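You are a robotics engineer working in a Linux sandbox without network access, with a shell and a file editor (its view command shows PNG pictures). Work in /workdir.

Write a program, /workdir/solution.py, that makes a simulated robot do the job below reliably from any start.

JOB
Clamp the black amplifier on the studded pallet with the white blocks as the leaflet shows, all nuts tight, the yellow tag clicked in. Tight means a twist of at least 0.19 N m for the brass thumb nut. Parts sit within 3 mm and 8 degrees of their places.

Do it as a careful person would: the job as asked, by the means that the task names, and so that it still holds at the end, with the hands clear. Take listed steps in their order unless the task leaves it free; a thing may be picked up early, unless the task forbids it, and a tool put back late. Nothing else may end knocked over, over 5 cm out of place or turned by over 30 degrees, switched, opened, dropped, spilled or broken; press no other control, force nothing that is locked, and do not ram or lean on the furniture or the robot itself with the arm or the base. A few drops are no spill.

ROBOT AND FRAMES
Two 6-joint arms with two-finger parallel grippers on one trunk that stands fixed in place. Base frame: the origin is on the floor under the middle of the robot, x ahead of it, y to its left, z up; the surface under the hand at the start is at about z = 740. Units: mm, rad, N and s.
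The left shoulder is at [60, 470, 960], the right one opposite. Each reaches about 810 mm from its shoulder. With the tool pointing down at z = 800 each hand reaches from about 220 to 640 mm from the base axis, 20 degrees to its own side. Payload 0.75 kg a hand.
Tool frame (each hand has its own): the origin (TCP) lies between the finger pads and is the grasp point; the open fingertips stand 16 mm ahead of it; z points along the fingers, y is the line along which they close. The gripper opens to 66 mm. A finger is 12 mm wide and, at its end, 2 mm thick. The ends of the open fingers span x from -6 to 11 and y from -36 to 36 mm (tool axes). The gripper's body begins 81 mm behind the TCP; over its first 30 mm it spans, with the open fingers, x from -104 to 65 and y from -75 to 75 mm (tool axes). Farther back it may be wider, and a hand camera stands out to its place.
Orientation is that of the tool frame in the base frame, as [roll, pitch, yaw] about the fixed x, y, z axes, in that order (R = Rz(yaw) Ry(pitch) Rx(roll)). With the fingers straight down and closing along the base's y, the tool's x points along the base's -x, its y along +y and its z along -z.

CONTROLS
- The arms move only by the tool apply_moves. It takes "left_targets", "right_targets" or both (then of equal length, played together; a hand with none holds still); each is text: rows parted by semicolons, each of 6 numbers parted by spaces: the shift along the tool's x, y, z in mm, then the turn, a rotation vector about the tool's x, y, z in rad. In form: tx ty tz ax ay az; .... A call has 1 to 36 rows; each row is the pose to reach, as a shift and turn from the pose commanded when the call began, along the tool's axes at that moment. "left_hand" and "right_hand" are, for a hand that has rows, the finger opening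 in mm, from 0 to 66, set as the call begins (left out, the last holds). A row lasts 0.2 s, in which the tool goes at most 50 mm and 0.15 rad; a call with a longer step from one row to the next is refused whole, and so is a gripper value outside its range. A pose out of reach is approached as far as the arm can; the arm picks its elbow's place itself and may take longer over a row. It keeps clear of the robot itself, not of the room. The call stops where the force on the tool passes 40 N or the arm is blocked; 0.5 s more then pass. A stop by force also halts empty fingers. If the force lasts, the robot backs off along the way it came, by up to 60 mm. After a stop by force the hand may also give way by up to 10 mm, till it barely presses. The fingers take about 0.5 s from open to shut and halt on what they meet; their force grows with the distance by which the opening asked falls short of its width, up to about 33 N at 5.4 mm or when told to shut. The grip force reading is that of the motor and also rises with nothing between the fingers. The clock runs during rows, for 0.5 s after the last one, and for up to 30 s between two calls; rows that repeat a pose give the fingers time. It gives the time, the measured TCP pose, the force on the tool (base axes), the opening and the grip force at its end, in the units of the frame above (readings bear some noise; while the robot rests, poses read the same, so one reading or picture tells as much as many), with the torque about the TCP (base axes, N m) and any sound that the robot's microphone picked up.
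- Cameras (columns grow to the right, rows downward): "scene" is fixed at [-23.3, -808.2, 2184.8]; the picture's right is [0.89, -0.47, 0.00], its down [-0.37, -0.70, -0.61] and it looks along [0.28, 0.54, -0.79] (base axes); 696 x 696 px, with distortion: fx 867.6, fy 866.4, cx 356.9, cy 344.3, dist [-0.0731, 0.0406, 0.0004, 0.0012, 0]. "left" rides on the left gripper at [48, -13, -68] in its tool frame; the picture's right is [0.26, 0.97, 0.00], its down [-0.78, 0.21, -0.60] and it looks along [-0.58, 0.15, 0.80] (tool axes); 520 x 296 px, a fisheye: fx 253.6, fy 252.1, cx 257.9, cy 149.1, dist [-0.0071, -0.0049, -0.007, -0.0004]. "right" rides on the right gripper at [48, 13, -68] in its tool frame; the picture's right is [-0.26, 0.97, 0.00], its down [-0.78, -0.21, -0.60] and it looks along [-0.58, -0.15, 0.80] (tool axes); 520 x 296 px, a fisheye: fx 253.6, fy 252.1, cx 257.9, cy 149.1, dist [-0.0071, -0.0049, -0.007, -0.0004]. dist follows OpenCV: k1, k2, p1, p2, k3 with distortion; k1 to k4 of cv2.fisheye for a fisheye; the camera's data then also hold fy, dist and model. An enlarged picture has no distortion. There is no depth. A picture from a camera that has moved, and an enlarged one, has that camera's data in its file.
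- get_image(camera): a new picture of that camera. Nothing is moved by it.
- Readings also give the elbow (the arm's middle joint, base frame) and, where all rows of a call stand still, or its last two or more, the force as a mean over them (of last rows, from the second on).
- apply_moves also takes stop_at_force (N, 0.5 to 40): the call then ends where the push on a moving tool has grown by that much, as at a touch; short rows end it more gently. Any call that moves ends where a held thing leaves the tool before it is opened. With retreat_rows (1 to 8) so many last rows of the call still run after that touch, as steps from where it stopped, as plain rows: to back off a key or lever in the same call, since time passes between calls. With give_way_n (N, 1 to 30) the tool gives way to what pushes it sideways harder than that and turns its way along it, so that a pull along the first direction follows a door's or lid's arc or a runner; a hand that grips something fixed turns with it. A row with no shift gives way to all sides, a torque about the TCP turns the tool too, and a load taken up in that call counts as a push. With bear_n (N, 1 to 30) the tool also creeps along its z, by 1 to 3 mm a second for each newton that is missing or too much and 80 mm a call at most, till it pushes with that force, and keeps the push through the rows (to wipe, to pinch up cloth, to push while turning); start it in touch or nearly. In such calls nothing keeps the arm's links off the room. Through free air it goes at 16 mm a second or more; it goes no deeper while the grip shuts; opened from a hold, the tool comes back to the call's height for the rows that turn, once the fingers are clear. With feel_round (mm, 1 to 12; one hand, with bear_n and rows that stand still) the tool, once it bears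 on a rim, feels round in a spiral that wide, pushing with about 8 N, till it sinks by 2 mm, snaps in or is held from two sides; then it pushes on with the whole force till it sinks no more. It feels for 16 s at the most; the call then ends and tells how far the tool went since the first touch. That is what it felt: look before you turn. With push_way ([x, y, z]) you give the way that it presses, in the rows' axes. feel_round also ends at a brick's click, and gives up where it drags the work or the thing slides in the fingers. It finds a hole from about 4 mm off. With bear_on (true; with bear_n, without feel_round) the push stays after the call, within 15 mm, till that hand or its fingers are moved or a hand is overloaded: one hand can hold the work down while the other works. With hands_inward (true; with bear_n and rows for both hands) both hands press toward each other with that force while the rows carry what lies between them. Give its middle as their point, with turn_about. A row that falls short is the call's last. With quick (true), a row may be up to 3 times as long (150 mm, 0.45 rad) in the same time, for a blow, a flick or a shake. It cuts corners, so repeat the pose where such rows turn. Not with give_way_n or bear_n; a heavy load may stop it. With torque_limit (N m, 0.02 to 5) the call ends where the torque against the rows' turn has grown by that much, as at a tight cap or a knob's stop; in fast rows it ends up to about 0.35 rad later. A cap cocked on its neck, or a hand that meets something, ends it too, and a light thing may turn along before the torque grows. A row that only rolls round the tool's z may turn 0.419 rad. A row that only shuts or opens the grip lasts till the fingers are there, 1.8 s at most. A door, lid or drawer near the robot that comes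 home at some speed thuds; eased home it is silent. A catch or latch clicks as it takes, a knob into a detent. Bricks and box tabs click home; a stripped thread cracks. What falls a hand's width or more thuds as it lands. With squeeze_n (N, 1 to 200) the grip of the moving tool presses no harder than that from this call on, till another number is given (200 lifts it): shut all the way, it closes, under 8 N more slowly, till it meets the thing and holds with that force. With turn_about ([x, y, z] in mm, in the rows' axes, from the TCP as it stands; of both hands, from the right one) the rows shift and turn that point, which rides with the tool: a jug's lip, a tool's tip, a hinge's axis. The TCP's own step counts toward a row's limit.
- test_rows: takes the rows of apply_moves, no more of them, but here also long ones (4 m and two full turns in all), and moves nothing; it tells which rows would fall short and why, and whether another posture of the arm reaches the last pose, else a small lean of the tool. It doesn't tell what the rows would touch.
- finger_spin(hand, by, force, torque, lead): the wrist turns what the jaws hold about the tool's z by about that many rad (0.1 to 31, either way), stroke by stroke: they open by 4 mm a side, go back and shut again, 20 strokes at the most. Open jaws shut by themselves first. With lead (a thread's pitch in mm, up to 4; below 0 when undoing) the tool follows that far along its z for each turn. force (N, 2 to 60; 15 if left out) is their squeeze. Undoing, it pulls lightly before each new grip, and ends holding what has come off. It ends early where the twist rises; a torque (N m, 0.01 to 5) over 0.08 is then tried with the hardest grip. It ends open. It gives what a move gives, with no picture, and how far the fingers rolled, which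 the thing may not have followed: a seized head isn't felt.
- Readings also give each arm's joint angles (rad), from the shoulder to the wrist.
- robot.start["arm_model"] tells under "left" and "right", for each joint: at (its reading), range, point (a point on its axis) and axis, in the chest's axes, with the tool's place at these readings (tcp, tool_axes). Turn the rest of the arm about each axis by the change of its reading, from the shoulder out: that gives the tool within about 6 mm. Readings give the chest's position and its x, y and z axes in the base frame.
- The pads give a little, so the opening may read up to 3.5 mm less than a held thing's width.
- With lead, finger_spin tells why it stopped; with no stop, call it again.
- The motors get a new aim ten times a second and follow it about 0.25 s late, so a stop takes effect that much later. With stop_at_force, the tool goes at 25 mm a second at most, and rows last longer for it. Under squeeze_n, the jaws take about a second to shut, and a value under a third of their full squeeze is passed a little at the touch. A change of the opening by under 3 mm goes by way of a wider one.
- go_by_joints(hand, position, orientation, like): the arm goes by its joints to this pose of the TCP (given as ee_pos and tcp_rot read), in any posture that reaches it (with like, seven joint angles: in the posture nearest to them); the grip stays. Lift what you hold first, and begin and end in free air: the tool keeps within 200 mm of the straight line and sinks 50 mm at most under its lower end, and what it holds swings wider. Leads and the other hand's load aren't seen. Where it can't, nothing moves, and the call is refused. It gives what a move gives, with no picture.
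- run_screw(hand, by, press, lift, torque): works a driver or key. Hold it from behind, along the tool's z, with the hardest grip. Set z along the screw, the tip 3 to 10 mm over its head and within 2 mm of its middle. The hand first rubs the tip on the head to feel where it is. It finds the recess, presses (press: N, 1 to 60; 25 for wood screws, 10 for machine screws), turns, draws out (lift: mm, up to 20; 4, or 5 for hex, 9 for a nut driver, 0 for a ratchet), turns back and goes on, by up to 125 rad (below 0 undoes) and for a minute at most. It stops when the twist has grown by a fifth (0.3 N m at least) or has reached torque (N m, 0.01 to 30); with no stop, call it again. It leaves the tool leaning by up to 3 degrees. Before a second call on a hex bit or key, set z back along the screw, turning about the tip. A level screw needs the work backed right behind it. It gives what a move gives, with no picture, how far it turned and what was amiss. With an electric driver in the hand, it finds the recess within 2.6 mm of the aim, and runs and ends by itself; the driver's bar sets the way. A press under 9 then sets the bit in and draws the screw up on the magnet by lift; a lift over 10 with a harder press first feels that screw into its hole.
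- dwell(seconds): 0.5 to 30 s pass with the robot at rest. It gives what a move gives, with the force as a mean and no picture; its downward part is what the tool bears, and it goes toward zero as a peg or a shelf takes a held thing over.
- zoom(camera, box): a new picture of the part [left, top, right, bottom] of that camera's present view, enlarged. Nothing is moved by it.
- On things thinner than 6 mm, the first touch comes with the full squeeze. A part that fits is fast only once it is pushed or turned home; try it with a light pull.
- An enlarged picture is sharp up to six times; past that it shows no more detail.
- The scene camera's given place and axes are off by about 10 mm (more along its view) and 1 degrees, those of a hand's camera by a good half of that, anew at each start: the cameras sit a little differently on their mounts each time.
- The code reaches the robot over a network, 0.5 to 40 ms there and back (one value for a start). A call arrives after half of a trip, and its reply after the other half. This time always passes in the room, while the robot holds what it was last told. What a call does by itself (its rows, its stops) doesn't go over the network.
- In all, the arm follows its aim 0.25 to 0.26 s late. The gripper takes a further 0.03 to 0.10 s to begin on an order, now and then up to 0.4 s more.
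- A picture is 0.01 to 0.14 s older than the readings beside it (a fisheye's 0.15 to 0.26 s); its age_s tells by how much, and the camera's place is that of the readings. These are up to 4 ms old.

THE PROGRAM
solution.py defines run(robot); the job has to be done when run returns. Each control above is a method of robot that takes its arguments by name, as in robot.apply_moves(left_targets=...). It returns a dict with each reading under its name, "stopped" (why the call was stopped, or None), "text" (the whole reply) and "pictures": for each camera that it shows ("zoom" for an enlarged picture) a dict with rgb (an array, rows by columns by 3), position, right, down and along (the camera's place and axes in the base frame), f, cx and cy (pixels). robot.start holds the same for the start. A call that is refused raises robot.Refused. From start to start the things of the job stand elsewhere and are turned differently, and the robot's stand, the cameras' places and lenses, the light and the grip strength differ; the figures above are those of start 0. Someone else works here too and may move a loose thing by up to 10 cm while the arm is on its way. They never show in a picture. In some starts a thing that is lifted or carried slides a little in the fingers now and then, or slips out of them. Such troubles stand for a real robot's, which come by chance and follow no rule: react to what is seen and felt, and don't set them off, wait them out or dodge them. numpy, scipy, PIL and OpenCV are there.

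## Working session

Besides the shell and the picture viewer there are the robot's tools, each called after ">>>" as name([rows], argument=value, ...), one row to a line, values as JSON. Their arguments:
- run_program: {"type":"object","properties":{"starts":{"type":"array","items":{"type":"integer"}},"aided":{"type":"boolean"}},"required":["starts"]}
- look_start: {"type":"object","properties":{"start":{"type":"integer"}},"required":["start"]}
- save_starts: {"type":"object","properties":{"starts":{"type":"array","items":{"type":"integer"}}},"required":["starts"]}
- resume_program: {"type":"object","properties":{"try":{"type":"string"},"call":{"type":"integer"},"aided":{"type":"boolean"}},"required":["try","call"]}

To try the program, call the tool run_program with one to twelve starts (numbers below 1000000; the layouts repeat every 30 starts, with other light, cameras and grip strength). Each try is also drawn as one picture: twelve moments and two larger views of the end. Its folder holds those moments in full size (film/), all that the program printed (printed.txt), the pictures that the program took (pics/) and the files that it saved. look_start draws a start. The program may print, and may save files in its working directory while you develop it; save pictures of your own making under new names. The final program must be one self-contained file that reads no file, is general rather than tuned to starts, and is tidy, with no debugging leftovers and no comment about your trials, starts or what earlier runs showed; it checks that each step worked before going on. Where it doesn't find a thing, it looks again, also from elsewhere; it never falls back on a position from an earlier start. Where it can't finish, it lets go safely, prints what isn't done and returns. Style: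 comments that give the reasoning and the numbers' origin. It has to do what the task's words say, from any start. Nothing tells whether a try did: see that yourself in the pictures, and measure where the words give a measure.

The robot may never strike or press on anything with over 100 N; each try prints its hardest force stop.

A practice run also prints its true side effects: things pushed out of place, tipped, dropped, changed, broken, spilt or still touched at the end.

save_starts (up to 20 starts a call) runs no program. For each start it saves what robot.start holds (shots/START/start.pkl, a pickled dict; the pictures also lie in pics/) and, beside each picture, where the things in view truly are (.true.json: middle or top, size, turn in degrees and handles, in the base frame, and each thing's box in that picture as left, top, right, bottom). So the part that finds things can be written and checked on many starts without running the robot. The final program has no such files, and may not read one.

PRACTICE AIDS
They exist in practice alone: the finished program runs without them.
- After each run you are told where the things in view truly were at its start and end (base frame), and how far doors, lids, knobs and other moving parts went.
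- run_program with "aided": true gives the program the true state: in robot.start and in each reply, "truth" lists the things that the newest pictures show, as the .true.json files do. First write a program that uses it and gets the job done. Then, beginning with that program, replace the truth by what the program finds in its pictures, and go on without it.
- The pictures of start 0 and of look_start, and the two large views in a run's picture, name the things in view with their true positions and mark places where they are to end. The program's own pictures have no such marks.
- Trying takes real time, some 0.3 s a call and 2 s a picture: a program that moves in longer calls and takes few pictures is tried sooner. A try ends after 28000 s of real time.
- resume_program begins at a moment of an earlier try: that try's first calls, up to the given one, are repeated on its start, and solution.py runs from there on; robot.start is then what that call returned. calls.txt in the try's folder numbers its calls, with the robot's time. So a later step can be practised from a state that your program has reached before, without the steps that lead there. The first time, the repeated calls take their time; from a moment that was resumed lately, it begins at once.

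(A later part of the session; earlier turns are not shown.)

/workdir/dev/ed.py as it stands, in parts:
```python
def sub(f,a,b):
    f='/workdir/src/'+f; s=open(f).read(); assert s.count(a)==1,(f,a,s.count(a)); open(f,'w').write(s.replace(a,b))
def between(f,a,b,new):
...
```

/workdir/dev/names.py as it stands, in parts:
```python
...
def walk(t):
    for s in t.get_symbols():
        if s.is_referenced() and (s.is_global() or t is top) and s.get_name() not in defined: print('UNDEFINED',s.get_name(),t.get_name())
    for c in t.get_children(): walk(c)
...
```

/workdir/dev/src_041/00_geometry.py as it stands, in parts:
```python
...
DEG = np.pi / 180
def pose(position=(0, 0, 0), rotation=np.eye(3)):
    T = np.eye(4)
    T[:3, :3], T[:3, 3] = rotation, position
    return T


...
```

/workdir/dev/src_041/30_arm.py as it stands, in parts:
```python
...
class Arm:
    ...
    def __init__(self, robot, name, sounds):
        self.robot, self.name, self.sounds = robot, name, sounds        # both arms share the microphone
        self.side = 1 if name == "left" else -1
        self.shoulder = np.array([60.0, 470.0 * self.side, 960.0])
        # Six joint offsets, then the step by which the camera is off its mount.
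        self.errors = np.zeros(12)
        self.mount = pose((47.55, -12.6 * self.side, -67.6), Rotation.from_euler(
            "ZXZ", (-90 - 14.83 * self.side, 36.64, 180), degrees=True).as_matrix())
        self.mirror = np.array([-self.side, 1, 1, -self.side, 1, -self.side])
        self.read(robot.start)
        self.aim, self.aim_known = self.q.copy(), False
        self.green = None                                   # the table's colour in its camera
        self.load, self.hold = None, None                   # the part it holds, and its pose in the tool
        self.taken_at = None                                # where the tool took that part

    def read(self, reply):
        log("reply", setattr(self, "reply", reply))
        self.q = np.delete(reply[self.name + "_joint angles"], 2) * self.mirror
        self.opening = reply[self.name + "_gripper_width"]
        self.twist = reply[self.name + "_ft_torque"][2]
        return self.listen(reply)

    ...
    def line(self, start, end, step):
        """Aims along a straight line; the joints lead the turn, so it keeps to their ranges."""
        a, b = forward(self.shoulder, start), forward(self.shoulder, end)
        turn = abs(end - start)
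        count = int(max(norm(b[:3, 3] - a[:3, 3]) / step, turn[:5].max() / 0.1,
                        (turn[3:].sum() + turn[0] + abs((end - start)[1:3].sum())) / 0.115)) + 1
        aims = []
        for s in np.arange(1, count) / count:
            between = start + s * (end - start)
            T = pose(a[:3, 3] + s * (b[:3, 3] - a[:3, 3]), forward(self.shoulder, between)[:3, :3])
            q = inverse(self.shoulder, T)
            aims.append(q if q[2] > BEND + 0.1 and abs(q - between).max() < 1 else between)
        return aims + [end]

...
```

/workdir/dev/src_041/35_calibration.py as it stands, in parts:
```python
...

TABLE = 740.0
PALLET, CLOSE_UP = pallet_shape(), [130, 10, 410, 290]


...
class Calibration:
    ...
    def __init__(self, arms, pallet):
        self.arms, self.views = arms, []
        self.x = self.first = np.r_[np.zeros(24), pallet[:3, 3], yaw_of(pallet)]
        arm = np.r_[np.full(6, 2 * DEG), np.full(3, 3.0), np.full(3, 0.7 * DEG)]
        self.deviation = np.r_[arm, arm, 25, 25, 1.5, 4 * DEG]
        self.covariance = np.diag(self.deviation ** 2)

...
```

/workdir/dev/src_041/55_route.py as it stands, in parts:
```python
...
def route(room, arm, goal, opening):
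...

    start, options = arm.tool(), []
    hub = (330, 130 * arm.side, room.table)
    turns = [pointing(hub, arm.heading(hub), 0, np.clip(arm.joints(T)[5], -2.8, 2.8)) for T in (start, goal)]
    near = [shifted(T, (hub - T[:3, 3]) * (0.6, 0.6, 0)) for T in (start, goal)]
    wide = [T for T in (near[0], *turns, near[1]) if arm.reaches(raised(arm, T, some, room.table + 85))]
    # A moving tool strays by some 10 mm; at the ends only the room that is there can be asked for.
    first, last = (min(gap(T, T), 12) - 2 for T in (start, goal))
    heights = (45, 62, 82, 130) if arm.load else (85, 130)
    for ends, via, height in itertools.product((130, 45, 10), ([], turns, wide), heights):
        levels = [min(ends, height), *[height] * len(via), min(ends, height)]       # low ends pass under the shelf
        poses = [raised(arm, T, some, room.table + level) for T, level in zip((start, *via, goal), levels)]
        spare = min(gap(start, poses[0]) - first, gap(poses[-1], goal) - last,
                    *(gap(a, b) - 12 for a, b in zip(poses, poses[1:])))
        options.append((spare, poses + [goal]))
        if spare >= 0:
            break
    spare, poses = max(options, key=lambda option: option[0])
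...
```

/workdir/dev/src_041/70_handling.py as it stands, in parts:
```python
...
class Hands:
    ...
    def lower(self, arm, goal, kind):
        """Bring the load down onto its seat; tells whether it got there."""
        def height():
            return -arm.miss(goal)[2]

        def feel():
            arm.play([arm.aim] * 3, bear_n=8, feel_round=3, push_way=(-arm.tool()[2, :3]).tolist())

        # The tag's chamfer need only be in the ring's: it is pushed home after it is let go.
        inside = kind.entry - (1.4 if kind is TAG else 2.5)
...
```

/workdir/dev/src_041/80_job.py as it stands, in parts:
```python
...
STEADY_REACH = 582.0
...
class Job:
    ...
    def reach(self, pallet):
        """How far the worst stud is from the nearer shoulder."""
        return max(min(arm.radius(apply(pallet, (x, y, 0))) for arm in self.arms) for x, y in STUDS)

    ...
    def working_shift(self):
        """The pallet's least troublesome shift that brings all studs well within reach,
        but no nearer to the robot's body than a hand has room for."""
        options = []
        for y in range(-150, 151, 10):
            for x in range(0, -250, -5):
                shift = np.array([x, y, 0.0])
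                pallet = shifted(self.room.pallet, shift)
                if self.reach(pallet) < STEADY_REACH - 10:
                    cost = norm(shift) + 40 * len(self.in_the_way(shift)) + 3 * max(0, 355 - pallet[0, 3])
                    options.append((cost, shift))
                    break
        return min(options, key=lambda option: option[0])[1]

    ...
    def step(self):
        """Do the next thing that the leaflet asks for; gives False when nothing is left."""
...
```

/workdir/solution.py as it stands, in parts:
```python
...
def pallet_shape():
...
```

```bash
cd /workdir; cat src/60_finding.py
```

```text
# ---------------------------------------------------------------------------
# Finding things by their colour on the green table, then by their edges.
# ---------------------------------------------------------------------------

CELL, CORNER, CELLS = 3.0, np.array([130.0, -600.0]), (260, 400)    # a grid over all that the arms reach
GRID = CORNER + CELL * np.moveaxis(np.indices(CELLS), 0, -1)


def from_above(picture, image, height):
    """An image of the picture's size on the grid, as if all it shows lay at this height."""
    points = apply(inv(picture.pose), np.dstack([GRID, np.full(CELLS, height)]))
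    pixels = picture.project(points).astype(np.float32)
    pixels[~picture.shows(pixels) | (points[..., 2] < 0)] = -9
    return cv2.remap(image, pixels, None, cv2.INTER_NEAREST)


def table_colour(picture):
    """The table's colour for this camera: that of the least red third of the grey and green in front."""
    ahead = (abs(GRID[..., 0] - 450) < 200) & (abs(GRID[..., 1]) < 350)
    found = from_above(picture, picture.rgb, TABLE)[ahead] + 4.0
    found = found[(found[:, 1] > 45) & (abs(found[:, 2] / found[:, 1] - 1) < 0.3)]
    red = found[:, 0] / found[:, 1]
    return np.median(found[red <= np.percentile(red, 10) + 0.06], axis=0)


def colours(picture):
    """Each pixel's class, or 0 where the room isn't seen. Beside the table, white has
    1.36 times as much red for its green, a rest twice the blue, and brass under half."""
    r, g, b = ((cv2.GaussianBlur(picture.rgb.astype(np.float32), (0, 0), 0.7) + 4) / picture.green).transpose(2, 0, 1)
    # The exposure changes from picture to picture, so lightness is taken beside the table in this one.
    table = g[(r < 1.17 * g) & (b < 1.2 * g) & (g > 0.5) & (picture.open > 0)]
    light = g / (np.clip(np.median(table), 0.85, 1.5) if len(table) > 0.05 * g.size else 1)
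    classes = np.select([(b > 1.4 * g) & (b > 0.35), (b < 0.68 * g) & (r > 1.15 * g), light < 0.38, r < 1.17 * g,
                         light < 0.55, light > 1.05], [BLUE, GOLD, BLACK, GREEN, BLACK, WHITE], GREY)
    return classes.astype(np.uint8) * picture.open


def best_matches(image, inside, around, yaws, allowed):
    """For each yaw the best (score, x, y, yaw) of a box on the grid: the image is to be
    high in the box inside and low in the rest of the box around (x0, x1, y0, y1)."""
    reach = int(norm(np.abs(around).reshape(2, 2).max(1)) / CELL)
    offsets = CELL * (np.moveaxis(np.indices((2 * reach + 1,) * 2), 0, -1) - reach)
    found = []
    for yaw in yaws:
        x, y = np.moveaxis(offsets @ rot_z(yaw)[:2, :2], -1, 0)
        core, whole = ((x > x0) & (x < x1) & (y > y0) & (y < y1) for x0, x1, y0, y1 in (inside, around))
        rim = whole & ~core
        score = cv2.filter2D(image, -1, core / core.sum() - rim / rim.sum(), borderType=cv2.BORDER_CONSTANT)
        best = np.where(allowed, score, -9).argmax()
        found.append((score.flat[best], *GRID.reshape(-1, 2)[best], yaw))
    return sorted(found, reverse=True)


def find_pallet(picture):
    """The pallet's fit, or None: a white square on green, then the quarter turn that suits its marks."""
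    classes = from_above(picture, colours(picture), TABLE + PLATE)
    image = (classes == WHITE) - 1.0 * (classes == GREEN)
    allowed = (abs(GRID[..., 0] - 450) < 220) & (abs(GRID[..., 1]) < 300)
    _, x, y, yaw = best_matches(image, (-135, 135) * 2, (-170, 170) * 2, np.arange(0, 90, 5) * DEG, allowed)[0]
    expected = inv(picture.pose) @ flat(x, y, TABLE + PLATE, yaw)
    for doubt in (spread((12, 12, 20), (3, 3, 4)), spread((8, 8, 10), (2, 2, 2))):
        fits = [locate(picture, PALLET, expected @ turn, doubt) for turn in TURNS[::6]]
        best = max(fits, key=lambda fit: fit.share)
        expected = best.T
    return best if best.good and best.matched > 80 else None


def map_furniture(room, pictures):
    """The table's edges and the leaflet's foot, from where the pictures show green."""
    maps = np.array([from_above(picture, colours(picture), room.table) for picture in pictures])
    green = (maps == GREEN).sum(0) > 0.4 * (maps > 0).sum(0)
    _, labels, sizes, _ = cv2.connectedComponentsWithStats(green.astype(np.uint8))
    table = labels == 1 + sizes[1:, cv2.CC_STAT_AREA].argmax()
    x, y = GRID[table.sum(1) > 50, 0, 0], GRID[0, table.sum(0) > 50, 1]
    room.set_table(x.min(), y.min(), y.max())
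    image = ((maps == WHITE).any(0) & ~green) - 1.0 * green
    image[PALLET.distance(apply(inv(room.pallet), np.dstack([GRID, np.full(CELLS, room.table + 5)]))) < 10] = -1
    allowed = (abs(GRID[..., 0] - 700) < 150) & (abs(GRID[..., 1]) < 300)
    _, x, y, yaw = best_matches(image, (0, 40, -212, 212), (-30, 40, -250, 250), np.arange(-20, 21) * DEG, allowed)[0]
    room.set_leaflet(flat(x, y, room.table, yaw))


def silhouette(picture, points, T):
    """The convex outline in the picture of points that are given in the frame T."""
    seen = apply(inv(picture.pose) @ T, points)
    seen[:, 2] = np.maximum(seen[:, 2], 5)
    return cv2.convexHull(picture.project(seen).astype(np.float32))


def painted(picture, outline, margin=0):
    mask = cv2.fillConvexPoly(np.zeros_like(picture.open), np.rint(outline).astype(np.int32), 1)
    return cv2.dilate(mask, np.ones((2 * margin + 1,) * 2, np.uint8)) > 0


def middle_of(outline):
    m = cv2.moments(outline)
    return np.array([m["m10"], m["m01"]]) / max(m["m00"], 1e-6)


def at_height(picture, pixels, height):
    rays = picture.rays(pixels) @ picture.pose[:3, :3].T
    return picture.pose[:3, 3] + rays * ((height - picture.pose[2, 3]) / np.minimum(rays[..., 2:], -0.05))


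def colour_mask(room, picture, classes, kind, margin):
    """Where the picture has the kind's colour and no known thing is the reason."""
    def cover(points, T):
        return painted(picture, silhouette(picture, points, T), margin)

    mask = classes == kind.colour
    if kind in (BLOCK, AMPLIFIER):
        pallet = cover(PALLET.samples[:, :3], room.pallet)
        plate, mask = mask & pallet, mask & ~pallet
        if kind is BLOCK and kind in room.missing() and plate.sum() > 300:
            # A block has 6 % more blue for its red than the pallet, in the shade too.
            r, _, b = (cv2.GaussianBlur(picture.rgb.astype(np.float32), (0, 0), 1) + 4).transpose(2, 0, 1)
            mask |= (pallet & np.isin(classes, (WHITE, GREY)) & (b / r > 1.04 * np.median((b / r)[plate]))
                     & ~cover(1.3 * TAG.points * (1, 1, 0.3), room.pallet @ TAG.places[0]))        # not the ring
    for part in room.parts:
        # Most things have some black and white on them, and the amplifier a brown patch.
        if part.kind is AMPLIFIER and part.place is not None and kind in room.missing():
            mask &= ~cover(LABEL, part.T)
        elif kind.colour in (WHITE, BLACK, part.kind.colour) or part.kind is AMPLIFIER:
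            mask &= ~cover(part.kind.points, part.T)
    return cv2.morphologyEx(mask.astype(np.uint8), cv2.MORPH_OPEN, np.ones((margin // 3 + 1,) * 2, np.uint8))


Patch = collections.namedtuple("Patch", "kind outline place is_whole")


def strange_patches(room, picture):
    """The patches on the table that no known thing explains."""
    classes, found = colours(picture), []
    margin = int(1 + 3 * picture.focal[0] / (picture.pose[2, 3] - room.table))      # about 3 mm, in pixels
    blind = cv2.dilate(1 - picture.open, np.ones((5, 5), np.uint8), borderValue=1) > 0
    for kind in (AMPLIFIER, REST, NUT, BLOCK):
        _, labels, sizes, _ = cv2.connectedComponentsWithStats(colour_mask(room, picture, classes, kind, margin))
        for label in np.nonzero(sizes[1:, cv2.CC_STAT_AREA] > 25)[0] + 1:
            patch = labels == label
            outline = cv2.convexHull(np.argwhere(patch)[:, ::-1].astype(np.float32))
            ground = at_height(picture, outline[:, 0], room.table + 10)
            size = cv2.contourArea(ground[:, :2].astype(np.float32)) / kind.radius ** 2
            is_label = (kind is BLOCK and not room.fitted(AMPLIFIER)
                        and (classes[painted(picture, outline, margin) & ~patch] == BLACK).mean() > 0.25)
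            if 0.4 < size < 9 and room.on_table(ground.mean(0)) and not is_label:
                # For its green, the tag has at most 0.3 of the table's blue, and brass at least 0.4.
                _, g, b = ((picture.rgb[patch] + 4.0) / picture.green).T
                found.append(Patch(TAG if kind is NUT and np.percentile(b / g, 25) < 0.35 else kind, outline,
                                   ground.mean(0), size > 0.7 and not blind[patch].any()))
    return found


def fit_in_room(picture, shape, T, covariance, hidden_by=()):
    """locate() with poses in the base frame."""
    back = inv(picture.pose)
    fit = locate(picture, shape, back @ T, covariance, [(other, back @ place) for other, place in hidden_by])
    log("fit", [k.name for k in STEPS if k.shape is shape], fit.T, fit.matched, fit.visible, back @ T)
    fit.T = picture.pose @ fit.T
    return fit


def lying_doubt(room, kind, T, mm, degrees):
    """Covariance for a part that lies level, but may be off sideways and turned by so much."""
    tilt = degrees if room.in_slot(kind, apply(T, kind.middle)) else 0.5
    return carried(pose(kind.middle, T[:3, :3].T), spread((mm, mm, 1.5), (tilt, tilt, degrees)))


def overlap(picture, patch, T):
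    """How well a part at T and the patch cover each other, from 0 to 1."""
    own = silhouette(picture, patch.kind.points, T)
    common = cv2.intersectConvexConvex(own, patch.outline)[0]
    return common / (cv2.contourArea(patch.outline) + cv2.contourArea(own) - common)


def patch_fits(room, picture, patch):
    """Fits to the edges from those poses, in each stance, whose outlines suit the patch best."""
    kind, fits, suits = patch.kind, [], functools.partial(overlap, picture, patch)
    for height in (60, 25, 12):                             # on the amplifier, the pallet or the table
        seen = at_height(picture, middle_of(patch.outline), room.table + height)
        if room.ground(seen) > seen[2] - 16:
            break
    sunk = [pose((0, 0, 6), rot_y(tilt * DEG)) @ pose(-kind.middle) for tilt in range(20, 170, 15)]
    for stance in kind.stances + sunk * int(room.in_slot(kind, seen)):
        poses = [shifted(turn @ stance, (*seen[:2], room.ground(seen)))
                 for turn in (TURNS[:1] if kind.is_round and abs(stance[2, 2]) > 0.99 else TURNS)]
        for _ in range(2):
            poses = [shifted(T, seen - at_height(picture, middle_of(silhouette(picture, kind.points, T)), seen[2]))
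                     for T in poses]
        # A face in the shade isn't in the patch, which puts its middle off by some mm.
        fits += [fit_in_room(picture, kind.shape, T, lying_doubt(room, kind, T, mm, 6), room.things())
                 for T in sorted(poses, key=suits)[-6:] if suits(T) > 0.35
                 for mm in ((2, 5) if stance[2, 2] > 0.99 else (3,))]
    return sorted(fits, key=lambda fit: fit.merit)


def halves(patch):
    """A patch cut across its length, in case it shows two parts that touch."""
    points = patch.outline[:, 0]
    points = np.concatenate(np.linspace(points, np.roll(points, 1, axis=0), 8))
    along = (points - middle_of(patch.outline)) @ np.linalg.svd(points - points.mean(0))[2][0]
    return [patch._replace(outline=cv2.convexHull(points[side * along > 0].astype(np.float32))) for side in (1, -1)]


def identify(room, picture, patch):
    """The part that a patch shows, or None."""
    kind = patch.kind
    for place in room.free_places(kind):                    # it may have fallen into its place
        seat = room.pallet @ place
        if overlap(picture, patch, seat) > 0.4:
            fit = fit_in_room(picture, kind.shape, seat, spread((1, 1, 2), (1, 1, 3)), room.things())
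            if fit.sure and sits(kind, seat, fit.T):
                return Part(kind, seat, place)
    fits = patch_fits(room, picture, patch)
    if not (fits and fits[-1].sure) and kind in room.missing():         # it may touch or lean on something
        others = [fit for half in halves(patch) for fit in patch_fits(room, picture, half)[-2:]]
        others += [fit_in_room(picture, kind.shape, fit.T, spread(4, 12), room.things()) for fit in fits[-4:] + others]
        fits = sorted(fits + [fit for fit in others if fit.sure], key=lambda fit: fit.merit)
    return Part(kind, room.laid(kind, fits[-1].T)) if fits and fits[-1].good else None


def refit(room, picture, part):
    """A known part's fit near where it was; if that leaves doubt, it is also fitted as if it were new."""
    fits = []
    for mm, degrees in ((2, 3), (5, 8)):
        doubt = lying_doubt(room, part.kind, part.T, mm, degrees)
        fits.append(fit_in_room(picture, part.kind.shape, part.T, doubt, room.things(part)))
        if fits[-1].share > 0.85 or fits[-1].visible < 26:
            return fits[-1]
    room.drop(part)
    for patch in strange_patches(room, picture):
        if patch.kind is part.kind and patch.is_whole and norm(patch.place - part.middle()) < part.kind.radius:
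            fits += [fit for fit in patch_fits(room, picture, patch) if fit.sure and fit.share > fits[0].share + 0.08]
    room.add(part)
    return max(fits, key=lambda fit: fit.merit)


def sits(kind, seat, T):
    """Whether a part that is seen at T is on its seat, as far as a picture can tell."""
    off = inv(seat) @ T
    return (norm(off[:2, 3]) < 3 and off[2, 3] < 3 and tilt_of(off) < 8 * DEG
            and (kind.is_round or abs(yaw_of(off)) < 8 * DEG))


def forget_missing(room, picture):
    """Strike out the loose parts whose places are in plain view and lack their colour."""
    classes, eye = colours(picture), picture.pose[:3, 3]
    for part in room.loose():
        outline = silhouette(picture, part.kind.points, part.T)
        if (picture.shows(outline).all() and norm(part.middle() - eye) < 600
                and not any(shape.hides(apply(inv(T), [part.middle()]), apply(inv(T), eye))[0]
                            for shape, T in room.things(part))
                and np.isin(classes[painted(picture, outline)],
                            (part.kind.colour, GREY if part.kind is BLOCK else -1)).mean() < 0.12):
            log("forget", part.kind.name, part.T)
            room.lose(part)
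```

```bash
cd /workdir/dev; cat ed.py; cat > /tmp/e.py <<'E'
from ed import *
p='/workdir/src/00_geometry.py'
s=open(p).read()
doc='''"""Clamp the amplifier on its pallet in the leaflet's order: two rests on the pins, the
amplifier on them with its label towards the tab, four blocks on the studs, four nuts
tight, and the tag clicked into its ring.

The parts have under 1 mm of play, while the hands are several mm from where they are
read. So both arms are first calibrated on the pallet, and each held part is measured
in one picture with the pallet just before it is lowered. Things are found by their
colour, and their poses by fitting their edges, all in the hands' cameras.

Job.step() chooses each step afresh from what is known of the room. A part that was
moved, has slipped or has fallen over is therefore just looked for and taken as it lies.
Where an upright hand can't reach all the studs, the pallet is drawn nearer for the
work and slid back at the end.
"""

'''
if not s.startswith('"""'): open(p,'w').write(doc+s)
p='/workdir/src/55_route.py'
s=open(p).read()
if 'Ways through' not in s: open(p,'w').write('''# ---------------------------------------------------------------------------
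# Ways through free air. The robot keeps clear of itself, but not of the room.
# ---------------------------------------------------------------------------

'''+s.lstrip('\n'))
def rep(f,a,b):
    p='/workdir/src/'+f; s=open(p).read(); assert s.count(a)==1,(f,a,s.count(a)); open(p,'w').write(s.replace(a,b))
rep('35_calibration.py','''TABLE = 740.0
PALLET, CLOSE_UP = pallet_shape(), [130, 10, 410, 290]
''','''TABLE = 740.0                       # as the robot's data give it; the calibration refines it
CLOSE_UP = [130, 10, 410, 290]      # the part of a hand's picture that shows the fingertips
PALLET = pallet_shape()
''')
rep('35_calibration.py','''        arm = np.r_[np.full(6, 2 * DEG)''','''        # Priors: six joints that are each 2 degrees off give the hand's stated error; the camera's is stated too.
        arm = np.r_[np.full(6, 2 * DEG)''')
rep('30_arm.py','''        self.mount = pose(''','''        # The camera's stated place and axes, and the signs that make the left arm's readings like the right's.
        self.mount = pose(''')
rep('30_arm.py','''        turn = abs(end - start)
''','''        turn = abs(end - start)                             # a row may turn the tool by 0.15 rad at most
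''')
rep('55_route.py','''    heights = (45, 62, 82, 130) if arm.load else (85, 130)
''','''    # These heights clear a loose part, the studs, and the nuts on them, with room to stray.
    heights = (45, 62, 82, 130) if arm.load else (85, 130)
''')
rep('80_job.py','''            if self.reach(pallet) < STEADY_REACH - 10:
''','''            if self.reach(pallet) < STEADY_REACH - 10:
                    # In mm of pulling: 40 for each part to be cleared away, more where the body cramps the hand.
''') if 0 else None
rep('80_job.py','''                    cost = norm(shift) + 40''','''                    # Counted in mm of pulling: each part to be cleared away, and cramping the hand at the body.
                    cost = norm(shift) + 40''')
rep('70_handling.py','''        """Bring the load down onto its seat; tells whether it got there."""''','''        """Bring the load down onto its seat; tells whether it got there. The soft arm stays above
        its aim when the load meets something; then it presses, and at last it feels round."""''')
E
PYTHONPATH=. python /tmp/e.py; python final.py; python - <<'E'
import ast
def strip(f):
    t=ast.parse(open(f).read())
    for n in ast.walk(t):
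        if isinstance(n,(ast.Module,ast.FunctionDef,ast.ClassDef)) and ast.get_docstring(n): n.body=n.body[1:] or [ast.Pass()]
    return ast.unparse(t).split('\n')
import difflib
print('\n'.join(l for l in difflib.unified_diff(strip('/workdir/dev/final_041.py'),strip('/workdir/solution.py'),lineterm='',n=0)))
E
grep -n -i -E "start [0-9]|trial|earlier run|debug|todo|pickle|open\(" ../solution.py; grep -n "mirror" ../solution.py; grep FAIL /tmp/far0.txt | cut -c1-200; wc -l /tmp/far0.txt
```

```text
def sub(f,a,b):
    f='/workdir/src/'+f; s=open(f).read(); assert s.count(a)==1,(f,a,s.count(a)); open(f,'w').write(s.replace(a,b))
def between(f,a,b,new):
    """replace from the start of a up to (not including) b"""
    f='/workdir/src/'+f; s=open(f).read(); assert s.count(a)==1,(f,a,s.count(a)); i=s.index(a); j=s.index(b,i+1) if b else len(s); open(f,'w').write(s[:i]+new+s[j:])
once: []
stored only: set()
unused in edges {'_eye'}
long lines []
2322 lines
--- 
+++ 
@@ -616 +616,2 @@
-PALLET, CLOSE_UP = (pallet_shape(), [130, 10, 410, 290])
+CLOSE_UP = [130, 10, 410, 290]
+PALLET = pallet_shape()
650:        self.mirror = np.array([-self.side, 1, 1, -self.side, 1, -self.side])
658:        self.q = np.delete(reply[self.name + "_joint angles"], 2) * self.mirror
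737:                    like=np.insert(self.aim * self.mirror, 2, 0).tolist()))
25 /tmp/far0.txt
```

>>> run_program(starts=[245,246,247,248,249,250,251,252,253,255,256,257])

```text
start 245: the program ran to its end; ended at 1632 s after 880 calls; force stops 0; side effects: none; picture: runs/042_start245/film.png
truly, at the start (base frame, mm): studded pallet middle [432.0, 91.0, 762.0], turned -88.0 degrees; blue rest middle [669.0, 397.0, 749.0], turned 45.0 degrees; blue rest middle [305.0, 304.0, 749.0], turned -17.0 degrees; black amplifier middle [497.0, 405.0, 754.0], turned -152.0 degrees; white clamp block middle [584.0, -137.0, 749.0], turned -94.0 degrees; white clamp block middle [524.0, -125.0, 749.0], turned 86.0 degrees; white clamp block middle [291.0, -108.0, 749.0], turned 110.0 degrees; white clamp block middle [465.0, -118.0, 749.0], turned 145.0 degrees; brass thumb nut middle [407.0, -243.0, 754.0], turned 148.0 degrees; brass thumb nut middle [463.0, -201.0, 754.0], turned 16.0 degrees; brass thumb nut middle [626.0, 147.0, 754.0], turned 72.0 degrees; brass thumb nut middle [558.0, -210.0, 754.0], turned -139.0 degrees; yellow code tag middle [557.0, 288.0, 748.0], turned 167.0 degrees
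truly, at the end (base frame, mm): studded pallet middle [425.0, 94.0, 762.0], turned -88.0 degrees; blue rest middle [428.0, 33.0, 761.0], turned -88.0 degrees; blue rest middle [422.0, 169.0, 761.0], turned 92.0 degrees; black amplifier middle [426.0, 100.0, 775.0], turned -88.0 degrees; white clamp block middle [383.0, 57.0, 761.0], turned -88.0 degrees; white clamp block middle [471.0, 61.0, 761.0], turned 93.0 degrees; white clamp block middle [467.0, 144.0, 761.0], turned 93.0 degrees; white clamp block middle [380.0, 141.0, 761.0], turned -87.0 degrees; brass thumb nut middle [377.0, 57.0, 784.0], turned 160.0 degrees; brass thumb nut middle [472.0, 145.0, 784.0], turned 30.0 degrees; brass thumb nut middle [476.0, 61.0, 784.0], turned 38.0 degrees; brass thumb nut middle [374.0, 141.0, 784.0], turned -113.0 degrees; yellow code tag middle [351.0, -10.0, 760.0], turned 134.0 degrees
Trouble: the left arm was stopped: stopped in row 1 (left hand): the held thing left the tool; the commanded pose is now the measured one
Done.

start 246: the program ran to its end; ended at 1693 s after 924 calls; force stops 0; side effects: none; picture: runs/042_start246/film.png
truly, at the start (base frame, mm): studded pallet middle [437.0, 56.0, 762.0], turned -89.0 degrees; blue rest middle [367.0, 352.0, 749.0], turned -59.0 degrees; blue rest middle [713.0, 351.0, 749.0], turned -113.0 degrees; black amplifier middle [547.0, 312.0, 754.0], turned -96.0 degrees; white clamp block middle [317.0, -151.0, 749.0], turned -34.0 degrees; white clamp block middle [404.0, -172.0, 749.0], turned -2.0 degrees; white clamp block middle [481.0, -225.0, 749.0], turned -175.0 degrees; white clamp block middle [448.0, -280.0, 749.0], turned -21.0 degrees; brass thumb nut middle [632.0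, -9.0, 754.0], turned 109.0 degrees; brass thumb nut middle [303.0, -295.0, 754.0], turned -126.0 degrees; brass thumb nut middle [539.0, -127.0, 754.0], turned -130.0 degrees; brass thumb nut middle [591.0, -177.0, 754.0], turned -75.0 degrees; yellow code tag middle [634.0, 135.0, 748.0], turned -111.0 degrees
truly, at the end (base frame, mm): studded pallet middle [426.0, 55.0, 762.0], turned -88.0 degrees; blue rest middle [427.0, -6.0, 761.0], turned -88.0 degrees; blue rest middle [424.0, 130.0, 761.0], turned 91.0 degrees; black amplifier middle [426.0, 61.0, 775.0], turned -88.0 degrees; white clamp block middle [383.0, 18.0, 761.0], turned -88.0 degrees; white clamp block middle [468.0, 105.0, 761.0], turned 92.0 degrees; white clamp block middle [381.0, 102.0, 761.0], turned -88.0 degrees; white clamp block middle [470.0, 22.0, 761.0], turned 92.0 degrees; brass thumb nut middle [473.0, 105.0, 784.0], turned -92.0 degrees; brass thumb nut middle [378.0, 18.0, 784.0], turned 171.0 degrees; brass thumb nut middle [476.0, 21.0, 784.0], turned 179.0 degrees; brass thumb nut middle [375.0, 102.0, 784.0], turned -66.0 degrees; yellow code tag middle [351.0, -49.0, 760.0], turned 176.0 degrees
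Trouble: a white block isn't where it was
Done.

start 247: the program ran to its end; ended at 1555 s after 883 calls; force stops 0; side effects: none; picture: runs/042_start247/film.png
truly, at the start (base frame, mm): studded pallet middle [447.0, -7.0, 762.0], turned -90.0 degrees; blue rest middle [350.0, 273.0, 749.0], turned 151.0 degrees; blue rest middle [341.0, 181.0, 749.0], turned 77.0 degrees; black amplifier middle [492.0, 242.0, 754.0], turned -77.0 degrees; white clamp block middle [309.0, -255.0, 749.0], turned -146.0 degrees; white clamp block middle [457.0, -268.0, 749.0], turned -8.0 degrees; white clamp block middle [603.0, -203.0, 749.0], turned -42.0 degrees; white clamp block middle [322.0, -329.0, 749.0], turned 0.0 degrees; brass thumb nut middle [620.0, 9.0, 754.0], turned -48.0 degrees; brass thumb nut middle [501.0, -205.0, 754.0], turned -66.0 degrees; brass thumb nut middle [393.0, -188.0, 754.0], turned 164.0 degrees; brass thumb nut middle [559.0, -313.0, 754.0], turned 97.0 degrees; yellow code tag middle [620.0, 240.0, 748.0], turned 86.0 degrees
truly, at the end (base frame, mm): studded pallet middle [439.0, -8.0, 762.0], turned -96.0 degrees; blue rest middle [433.0, -70.0, 761.0], turned -96.0 degrees; blue rest middle [447.0, 67.0, 761.0], turned 84.0 degrees; black amplifier middle [440.0, -1.0, 775.0], turned -96.0 degrees; white clamp block middle [479.0, -47.0, 761.0], turned 84.0 degrees; white clamp block middle [393.0, -39.0, 761.0], turned -96.0 degrees; white clamp block middle [487.0, 37.0, 761.0], turned 85.0 degrees; white clamp block middle [401.0, 45.0, 761.0], turned -96.0 degrees; brass thumb nut middle [493.0, 36.0, 784.0], turned 121.0 degrees; brass thumb nut middle [485.0, -48.0, 784.0], turned -86.0 degrees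; brass thumb nut middle [395.0, 45.0, 784.0], turned 150.0 degrees; brass thumb nut middle [387.0, -38.0, 784.0], turned 102.0 degrees; yellow code tag middle [352.0, -101.0, 760.0], turned 7.0 degrees
Done.

start 248: the program ran to its end; ended at 1494 s after 850 calls; force stops 0; side effects: none; picture: runs/042_start248/film.png
truly, at the start (base frame, mm): studded pallet middle [410.0, -10.0, 762.0], turned -91.0 degrees; blue rest middle [316.0, 194.0, 749.0], turned 147.0 degrees; blue rest middle [328.0, 338.0, 749.0], turned -85.0 degrees; black amplifier middle [493.0, 289.0, 754.0], turned -85.0 degrees; white clamp block middle [414.0, -302.0, 749.0], turned 60.0 degrees; white clamp block middle [551.0, -227.0, 749.0], turned 163.0 degrees; white clamp block middle [326.0, -228.0, 749.0], turned -67.0 degrees; white clamp block middle [479.0, -284.0, 749.0], turned -103.0 degrees; brass thumb nut middle [660.0, -167.0, 754.0], turned 149.0 degrees; brass thumb nut middle [668.0, -109.0, 754.0], turned -143.0 degrees; brass thumb nut middle [611.0, -229.0, 754.0], turned 93.0 degrees; yellow code tag middle [604.0, 179.0, 748.0], turned 96.0 degrees
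truly, at the end (base frame, mm): studded pallet middle [389.0, 1.0, 762.0], turned -89.0 degrees; blue rest middle [387.0, 76.0, 761.0], turned 91.0 degrees; blue rest middle [390.0, -61.0, 761.0], turned -89.0 degrees; black amplifier middle [389.0, 8.0, 775.0], turned -89.0 degrees; white clamp block middle [432.0, 50.0, 761.0], turned 91.0 degrees; white clamp block middle [433.0, -34.0, 761.0], turned 92.0 degrees; white clamp block middle [346.0, -35.0, 761.0], turned -89.0 degrees; white clamp block middle [344.0, 49.0, 761.0], turned -89.0 degrees; brass thumb nut middle [438.0, -34.0, 784.0], turned 171.0 degrees; brass thumb nut middle [437.0, 50.0, 784.0], turned 158.0 degrees; brass thumb nut middle [339.0, 49.0, 784.0], turned -142.0 degrees; brass thumb nut middle [340.0, -35.0, 784.0], turned 102.0 degrees; yellow code tag middle [312.0, -102.0, 760.0], turned 21.0 degrees
Done.

start 249: the program ran to its end; ended at 1665 s after 892 calls; force stops 0; side effects: none; picture: runs/042_start249/film.png
truly, at the start (base frame, mm): studded pallet middle [438.0, 87.0, 762.0], turned -88.0 degrees; blue rest middle [304.0, 400.0, 749.0], turned -178.0 degrees; blue rest middle [643.0, 266.0, 749.0], turned -171.0 degrees; black amplifier middle [446.0, 351.0, 754.0], turned 61.0 degrees; white clamp block middle [348.0, -201.0, 749.0], turned -87.0 degrees; white clamp block middle [519.0, -243.0, 749.0], turned -121.0 degrees; white clamp block middle [489.0, -104.0, 749.0], turned -76.0 degrees; white clamp block middle [579.0, -176.0, 749.0], turned -72.0 degrees; brass thumb nut middle [294.0, -219.0, 754.0], turned 7.0 degrees; brass thumb nut middle [661.0, -230.0, 754.0], turned -46.0 degrees; brass thumb nut middle [560.0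, -95.0, 754.0], turned 2.0 degrees; brass thumb nut middle [634.0, 15.0, 754.0], turned 97.0 degrees; yellow code tag middle [622.0, 128.0, 748.0], turned 58.0 degrees; box of nitrile gloves middle [671.0, -470.0, 1064.0], turned -90.0 degrees
truly, at the end (base frame, mm): studded pallet middle [434.0, 92.0, 762.0], turned -90.0 degrees; blue rest middle [435.0, 30.0, 761.0], turned -90.0 degrees; blue rest middle [435.0, 167.0, 761.0], turned 90.0 degrees; black amplifier middle [435.0, 98.0, 775.0], turned -90.0 degrees; white clamp block middle [479.0, 141.0, 761.0], turned 90.0 degrees; white clamp block middle [391.0, 141.0, 761.0], turned -90.0 degrees; white clamp block middle [390.0, 57.0, 761.0], turned -90.0 degrees; white clamp block middle [478.0, 56.0, 761.0], turned 91.0 degrees; brass thumb nut middle [483.0, 56.0, 784.0], turned 17.0 degrees; brass thumb nut middle [385.0, 141.0, 784.0], turned -170.0 degrees; brass thumb nut middle [385.0, 57.0, 784.0], turned 11.0 degrees; brass thumb nut middle [484.0, 140.0, 784.0], turned 8.0 degrees; yellow code tag middle [356.0, -9.0, 760.0], turned 42.0 degrees
Trouble: a blue rest isn't where it was
Done.

start 250: the program ran to its end; ended at 1648 s after 888 calls; force stops 0; side effects: none; picture: runs/042_start250/film.png
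truly, at the start (base frame, mm): studded pallet middle [414.0, 46.0, 762.0], turned -86.0 degrees; blue rest middle [618.0, 148.0, 749.0], turned 133.0 degrees; blue rest middle [346.0, 299.0, 749.0], turned -7.0 degrees; black amplifier middle [574.0, 328.0, 754.0], turned 57.0 degrees; white clamp block middle [484.0, -254.0, 749.0], turned -142.0 degrees; white clamp block middle [406.0, -271.0, 749.0], turned 125.0 degrees; white clamp block middle [650.0, -228.0, 749.0], turned -100.0 degrees; white clamp block middle [324.0, -221.0, 749.0], turned -22.0 degrees; brass thumb nut middle [558.0, -198.0, 754.0], turned -111.0 degrees; brass thumb nut middle [586.0, -267.0, 754.0], turned -172.0 degrees; brass thumb nut middle [627.0, 42.0, 754.0], turned 45.0 degrees; brass thumb nut middle [630.0, -121.0, 754.0], turned 123.0 degrees; yellow code tag middle [421.0, 301.0, 748.0], turned 8.0 degrees
truly, at the end (base frame, mm): studded pallet middle [409.0, 50.0, 762.0], turned -89.0 degrees; blue rest middle [411.0, -12.0, 761.0], turned -89.0 degrees; blue rest middle [407.0, 125.0, 761.0], turned 91.0 degrees; black amplifier middle [409.0, 56.0, 775.0], turned -89.0 degrees; white clamp block middle [365.0, 98.0, 761.0], turned -89.0 degrees; white clamp block middle [451.0, 99.0, 761.0], turned 91.0 degrees; white clamp block middle [453.0, 16.0, 761.0], turned 91.0 degrees; white clamp block middle [366.0, 14.0, 761.0], turned -88.0 degrees; brass thumb nut middle [361.0, 14.0, 784.0], turned -99.0 degrees; brass thumb nut middle [459.0, 16.0, 784.0], turned -97.0 degrees; brass thumb nut middle [457.0, 100.0, 784.0], turned -60.0 degrees; brass thumb nut middle [359.0, 98.0, 784.0], turned 135.0 degrees; yellow code tag middle [333.0, -53.0, 760.0],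 turned -21.0 degrees
Done.

start 251: the program ran to its end; ended at 1628 s after 907 calls; force stops 0; side effects: none; picture: runs/042_start251/film.png
truly, at the start (base frame, mm): studded pallet middle [498.0, -11.0, 762.0], turned -91.0 degrees; blue rest middle [364.0, 263.0, 749.0], turned 34.0 degrees; blue rest middle [444.0, 197.0, 749.0], turned 154.0 degrees; black amplifier middle [570.0, 239.0, 754.0], turned -107.0 degrees; white clamp block middle [386.0, -242.0, 749.0], turned 164.0 degrees; white clamp block middle [686.0, -176.0, 749.0], turned -104.0 degrees; white clamp block middle [602.0, -214.0, 749.0], turned -57.0 degrees; white clamp block middle [513.0, -233.0, 749.0], turned -138.0 degrees; brass thumb nut middle [682.0, -106.0, 754.0], turned 2.0 degrees; brass thumb nut middle [564.0, -333.0, 754.0], turned -165.0 degrees; brass thumb nut middle [455.0, -215.0, 754.0], turned 13.0 degrees; brass thumb nut middle [369.0, -369.0, 754.0], turned -153.0 degrees; yellow code tag middle [449.0, 317.0, 748.0], turned -41.0 degrees
truly, at the end (base frame, mm): studded pallet middle [477.0, 2.0, 762.0], turned -90.0 degrees; blue rest middle [478.0, 77.0, 761.0], turned 90.0 degrees; blue rest middle [477.0, -59.0, 761.0], turned -89.0 degrees; black amplifier middle [478.0, 10.0, 775.0], turned -90.0 degrees; white clamp block middle [521.0, -33.0, 761.0], turned 89.0 degrees; white clamp block middle [521.0, 51.0, 761.0], turned 89.0 degrees; white clamp block middle [433.0, -33.0, 761.0], turned -90.0 degrees; white clamp block middle [434.0, 51.0, 761.0], turned -90.0 degrees; brass thumb nut middle [526.0, 50.0, 784.0], turned 54.0 degrees; brass thumb nut middle [526.0, -34.0, 784.0], turned -96.0 degrees; brass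 thumb nut middle [427.0, -33.0, 784.0], turned 10.0 degrees; brass thumb nut middle [428.0, 51.0, 784.0], turned -148.0 degrees; yellow code tag middle [398.0, -99.0, 760.0], turned -116.0 degrees
Trouble: a black amplifier isn't where it was
Trouble: no grasp gets at a black amplifier where it lay
Trouble: no grasp gets at a black amplifier where it lay
Trouble: no grasp gets at a black amplifier where it lay
Done.

start 252: the program ran to its end; ended at 1576 s after 863 calls; force stops 0; side effects: none; picture: runs/042_start252/film.png
truly, at the start (base frame, mm): studded pallet middle [364.0, 98.0, 762.0], turned 95.0 degrees; blue rest middle [321.0, 326.0, 749.0], turned 169.0 degrees; blue rest middle [594.0, 66.0, 749.0], turned -174.0 degrees; black amplifier middle [514.0, 330.0, 754.0], turned 173.0 degrees; white clamp block middle [533.0, -356.0, 749.0], turned -51.0 degrees; white clamp block middle [308.0, -325.0, 749.0], turned 73.0 degrees; white clamp block middle [571.0, -127.0, 749.0], turned -103.0 degrees; white clamp block middle [469.0, -164.0, 749.0], turned -110.0 degrees; brass thumb nut middle [484.0, -288.0, 754.0], turned 132.0 degrees; brass thumb nut middle [451.0, -235.0, 754.0], turned 147.0 degrees; brass thumb nut middle [315.0, -239.0, 754.0], turned -20.0 degrees; brass thumb nut middle [544.0, -248.0, 754.0], turned -142.0 degrees; yellow code tag middle [669.0, 255.0, 748.0], turned 43.0 degrees
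truly, at the end (base frame, mm): studded pallet middle [351.0, 107.0, 762.0], turned 94.0 degrees; blue rest middle [357.0, 33.0, 761.0], turned -85.0 degrees; blue rest middle [346.0, 169.0, 761.0], turned 94.0 degrees; black amplifier middle [352.0, 101.0, 775.0], turned 94.0 degrees; white clamp block middle [398.0, 62.0, 761.0], turned 94.0 degrees; white clamp block middle [392.0, 146.0, 761.0], turned 94.0 degrees; white clamp block middle [305.0, 139.0, 761.0], turned -85.0 degrees; white clamp block middle [311.0, 56.0, 761.0], turned -86.0 degrees; brass thumb nut middle [397.0, 146.0, 784.0], turned 102.0 degrees; brass thumb nut middle [404.0, 62.0, 784.0], turned 143.0 degrees; brass thumb nut middle [306.0, 55.0, 784.0], turned -41.0 degrees; brass thumb nut middle [299.0, 139.0, 784.0], turned -125.0 degrees; yellow code tag middle [421.0, 214.0, 760.0], turned 18.0 degrees; box of nitrile gloves middle [621.0, -570.0, 1064.0], turned -90.0 degrees
Done.

start 253: the program ran to its end; ended at 1694 s after 943 calls; force stops 0; side effects: none; picture: runs/042_start253/film.png
truly, at the start (base frame, mm): studded pallet middle [511.0, -9.0, 762.0], turned 83.0 degrees; blue rest middle [310.0, 322.0, 749.0], turned -160.0 degrees; blue rest middle [317.0, 147.0, 749.0], turned -13.0 degrees; black amplifier middle [493.0, 275.0, 754.0], turned 154.0 degrees; white clamp block middle [304.0, -126.0, 749.0], turned -11.0 degrees; white clamp block middle [344.0, -334.0, 749.0], turned -17.0 degrees; white clamp block middle [553.0, -338.0, 749.0], turned -179.0 degrees; white clamp block middle [371.0, -265.0, 749.0], turned 46.0 degrees; brass thumb nut middle [471.0, -218.0, 754.0], turned -14.0 degrees; brass thumb nut middle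 [561.0, -290.0, 754.0], turned 62.0 degrees; brass thumb nut middle [503.0, -276.0, 754.0], turned -6.0 degrees; brass thumb nut middle [560.0, -224.0, 754.0], turned 46.0 degrees; yellow code tag middle [677.0, 252.0, 748.0], turned 31.0 degrees
truly, at the end (base frame, mm): studded pallet middle [486.0, 8.0, 762.0], turned 87.0 degrees; blue rest middle [483.0, -67.0, 761.0], turned -92.0 degrees; blue rest middle [489.0, 70.0, 761.0], turned 88.0 degrees; black amplifier middle [486.0, 1.0, 775.0], turned 88.0 degrees; white clamp block middle [441.0, -38.0, 761.0], turned -92.0 degrees; white clamp block middle [532.0, 41.0, 761.0], turned 87.0 degrees; white clamp block middle [445.0, 46.0, 761.0], turned -93.0 degrees; white clamp block middle [528.0, -43.0, 761.0], turned 89.0 degrees; brass thumb nut middle [533.0, -43.0, 784.0], turned -4.0 degrees; brass thumb nut middle [435.0, -38.0, 784.0], turned 102.0 degrees; brass thumb nut middle [439.0, 46.0, 784.0], turned 36.0 degrees; brass thumb nut middle [537.0, 41.0, 784.0], turned 36.0 degrees; yellow code tag middle [569.0, 106.0, 760.0], turned 31.0 degrees
Done.

start 255: the program ran to its end; ended at 1453 s after 805 calls; force stops 0; side effects: none; picture: runs/042_start255/film.png
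truly, at the start (base frame, mm): studded pallet middle [430.0, -57.0, 762.0], turned -90.0 degrees; blue rest middle [331.0, 151.0, 749.0], turned -15.0 degrees; blue rest middle [543.0, 223.0, 749.0], turned 150.0 degrees; black amplifier middle [434.0, 215.0, 754.0], turned -106.0 degrees; white clamp block middle [368.0, -364.0, 749.0], turned 176.0 degrees; white clamp block middle [525.0, -250.0, 749.0], turned -42.0 degrees; white clamp block middle [415.0, -294.0, 749.0], turned -110.0 degrees; white clamp block middle [523.0, -353.0, 749.0], turned 133.0 degrees; brass thumb nut middle [608.0, -22.0, 754.0], turned 176.0 degrees; brass thumb nut middle [692.0, -344.0, 754.0], turned -29.0 degrees; brass thumb nut middle [305.0, -308.0, 754.0], turned 1.0 degrees; brass thumb nut middle [357.0, -245.0, 754.0], turned 63.0 degrees; yellow code tag middle [613.0, -94.0, 748.0], turned 68.0 degrees; box of nitrile gloves middle [671.0, -620.0, 1064.0], turned -90.0 degrees
truly, at the end (base frame, mm): studded pallet middle [411.0, -46.0, 762.0], turned -90.0 degrees; blue rest middle [411.0, 29.0, 761.0], turned 90.0 degrees; blue rest middle [411.0, -107.0, 761.0], turned -90.0 degrees; black amplifier middle [411.0, -39.0, 775.0], turned -90.0 degrees; white clamp block middle [455.0, 3.0, 761.0], turned 89.0 degrees; white clamp block middle [368.0, -81.0, 761.0], turned -90.0 degrees; white clamp block middle [367.0, 3.0, 761.0], turned -90.0 degrees; white clamp block middle [454.0, -81.0, 761.0], turned 90.0 degrees; brass thumb nut middle [362.0, -81.0, 784.0], turned 143.0 degrees; brass thumb nut middle [460.0, 2.0, 784.0], turned -19.0 degrees; brass thumb nut middle [460.0, -82.0, 784.0], turned -6.0 degrees; brass thumb nut middle [362.0, 3.0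, 784.0], turned 75.0 degrees; yellow code tag middle [333.0, -147.0, 760.0], turned -97.0 degrees
Done.

start 256: the program ran to its end; ended at 1687 s after 959 calls; force stops 0; side effects: none; picture: runs/042_start256/film.png
truly, at the start (base frame, mm): studded pallet middle [523.0, 12.0, 762.0], turned -89.0 degrees; blue rest middle [350.0, 220.0, 749.0], turned 178.0 degrees; blue rest middle [331.0, 58.0, 749.0], turned 132.0 degrees; black amplifier middle [459.0, 310.0, 754.0], turned 78.0 degrees; white clamp block middle [320.0, -123.0, 749.0], turned 116.0 degrees; white clamp block middle [567.0, -275.0, 749.0], turned -65.0 degrees; white clamp block middle [578.0, -198.0, 749.0], turned -13.0 degrees; white clamp block middle [642.0, -234.0, 749.0], turned 35.0 degrees; brass thumb nut middle [514.0, -251.0, 754.0], turned -130.0 degrees; brass thumb nut middle [480.0, -193.0, 754.0], turned -178.0 degrees; brass thumb nut middle [292.0, -65.0, 754.0], turned -84.0 degrees; brass thumb nut middle [351.0, -254.0, 754.0], turned 25.0 degrees; yellow code tag middle [638.0, 330.0, 748.0], turned 119.0 degrees
truly, at the end (base frame, mm): studded pallet middle [504.0, 0.0, 762.0], turned -96.0 degrees; blue rest middle [512.0, 75.0, 761.0], turned 83.0 degrees; blue rest middle [497.0, -61.0, 761.0], turned -96.0 degrees; black amplifier middle [505.0, 7.0, 775.0], turned -96.0 degrees; white clamp block middle [543.0, -39.0, 761.0], turned 85.0 degrees; white clamp block middle [465.0, 53.0, 761.0], turned -96.0 degrees; white clamp block middle [457.0, -30.0, 761.0], turned -95.0 degrees; white clamp block middle [553.0, 44.0, 761.0], turned 84.0 degrees; brass thumb nut middle [549.0, -40.0, 784.0], turned -129.0 degrees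; brass thumb nut middle [460.0, 54.0, 784.0], turned 127.0 degrees; brass thumb nut middle [451.0, -30.0, 784.0], turned -109.0 degrees; brass thumb nut middle [558.0, 44.0, 784.0], turned 19.0 degrees; yellow code tag middle [416.0, -92.0, 760.0], turned 96.0 degrees
Trouble: a blue rest isn't where it was
Done.

start 257: the program ran to its end; ended at 1424 s after 819 calls; force stops 0; side effects: none; picture: runs/042_start257/film.png
truly, at the start (base frame, mm): studded pallet middle [429.0, -59.0, 762.0], turned -87.0 degrees; blue rest middle [439.0, 152.0, 749.0], turned 4.0 degrees; blue rest middle [343.0, 161.0, 749.0], turned -3.0 degrees; black amplifier middle [538.0, 269.0, 754.0], turned -9.0 degrees; white clamp block middle [349.0, -272.0, 749.0], turned -89.0 degrees; white clamp block middle [410.0, -323.0, 749.0], turned 108.0 degrees; white clamp block middle [542.0, -306.0, 749.0], turned -135.0 degrees; white clamp block middle [475.0, -269.0, 749.0], turned -98.0 degrees; brass thumb nut middle [618.0, -295.0, 754.0], turned 142.0 degrees; brass thumb nut middle [630.0, -245.0, 754.0], turned 15.0 degrees; brass thumb nut middle [287.0, -358.0, 754.0], turned 172.0 degrees; brass thumb nut middle [482.0, -333.0, 754.0], turned -150.0 degrees; yellow code tag middle [510.0, 127.0, 748.0], turned -21.0 degrees; leaflet middle [793.0, -115.0, 873.0], turned -93.0 degrees
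truly, at the end (base frame, mm): studded pallet middle [422.0, -62.0, 762.0], turned -90.0 degrees; blue rest middle [421.0, -123.0, 761.0], turned -90.0 degrees; blue rest middle [422.0, 13.0, 761.0], turned 90.0 degrees; black amplifier middle [422.0, -55.0, 775.0], turned -90.0 degrees; white clamp block middle [378.0, -13.0, 761.0], turned -91.0 degrees; white clamp block middle [465.0, -97.0, 761.0], turned 89.0 degrees; white clamp block middle [465.0, -13.0, 761.0], turned 89.0 degrees; white clamp block middle [378.0, -97.0, 761.0], turned -90.0 degrees; brass thumb nut middle [372.0, -97.0, 784.0], turned 147.0 degrees; brass thumb nut middle [471.0, -14.0, 784.0], turned 40.0 degrees; brass thumb nut middle [471.0, -98.0, 784.0], turned 143.0 degrees; brass thumb nut middle [373.0, -13.0, 784.0], turned -124.0 degrees; yellow code tag middle [344.0, -163.0, 760.0], turned -127.0 degrees
Done.
```

```bash
cd /workdir; cp solution.py dev/final_042.py; rm -rf dev/src_042; cp -r src dev/src_042
```

```text
(no output)
```

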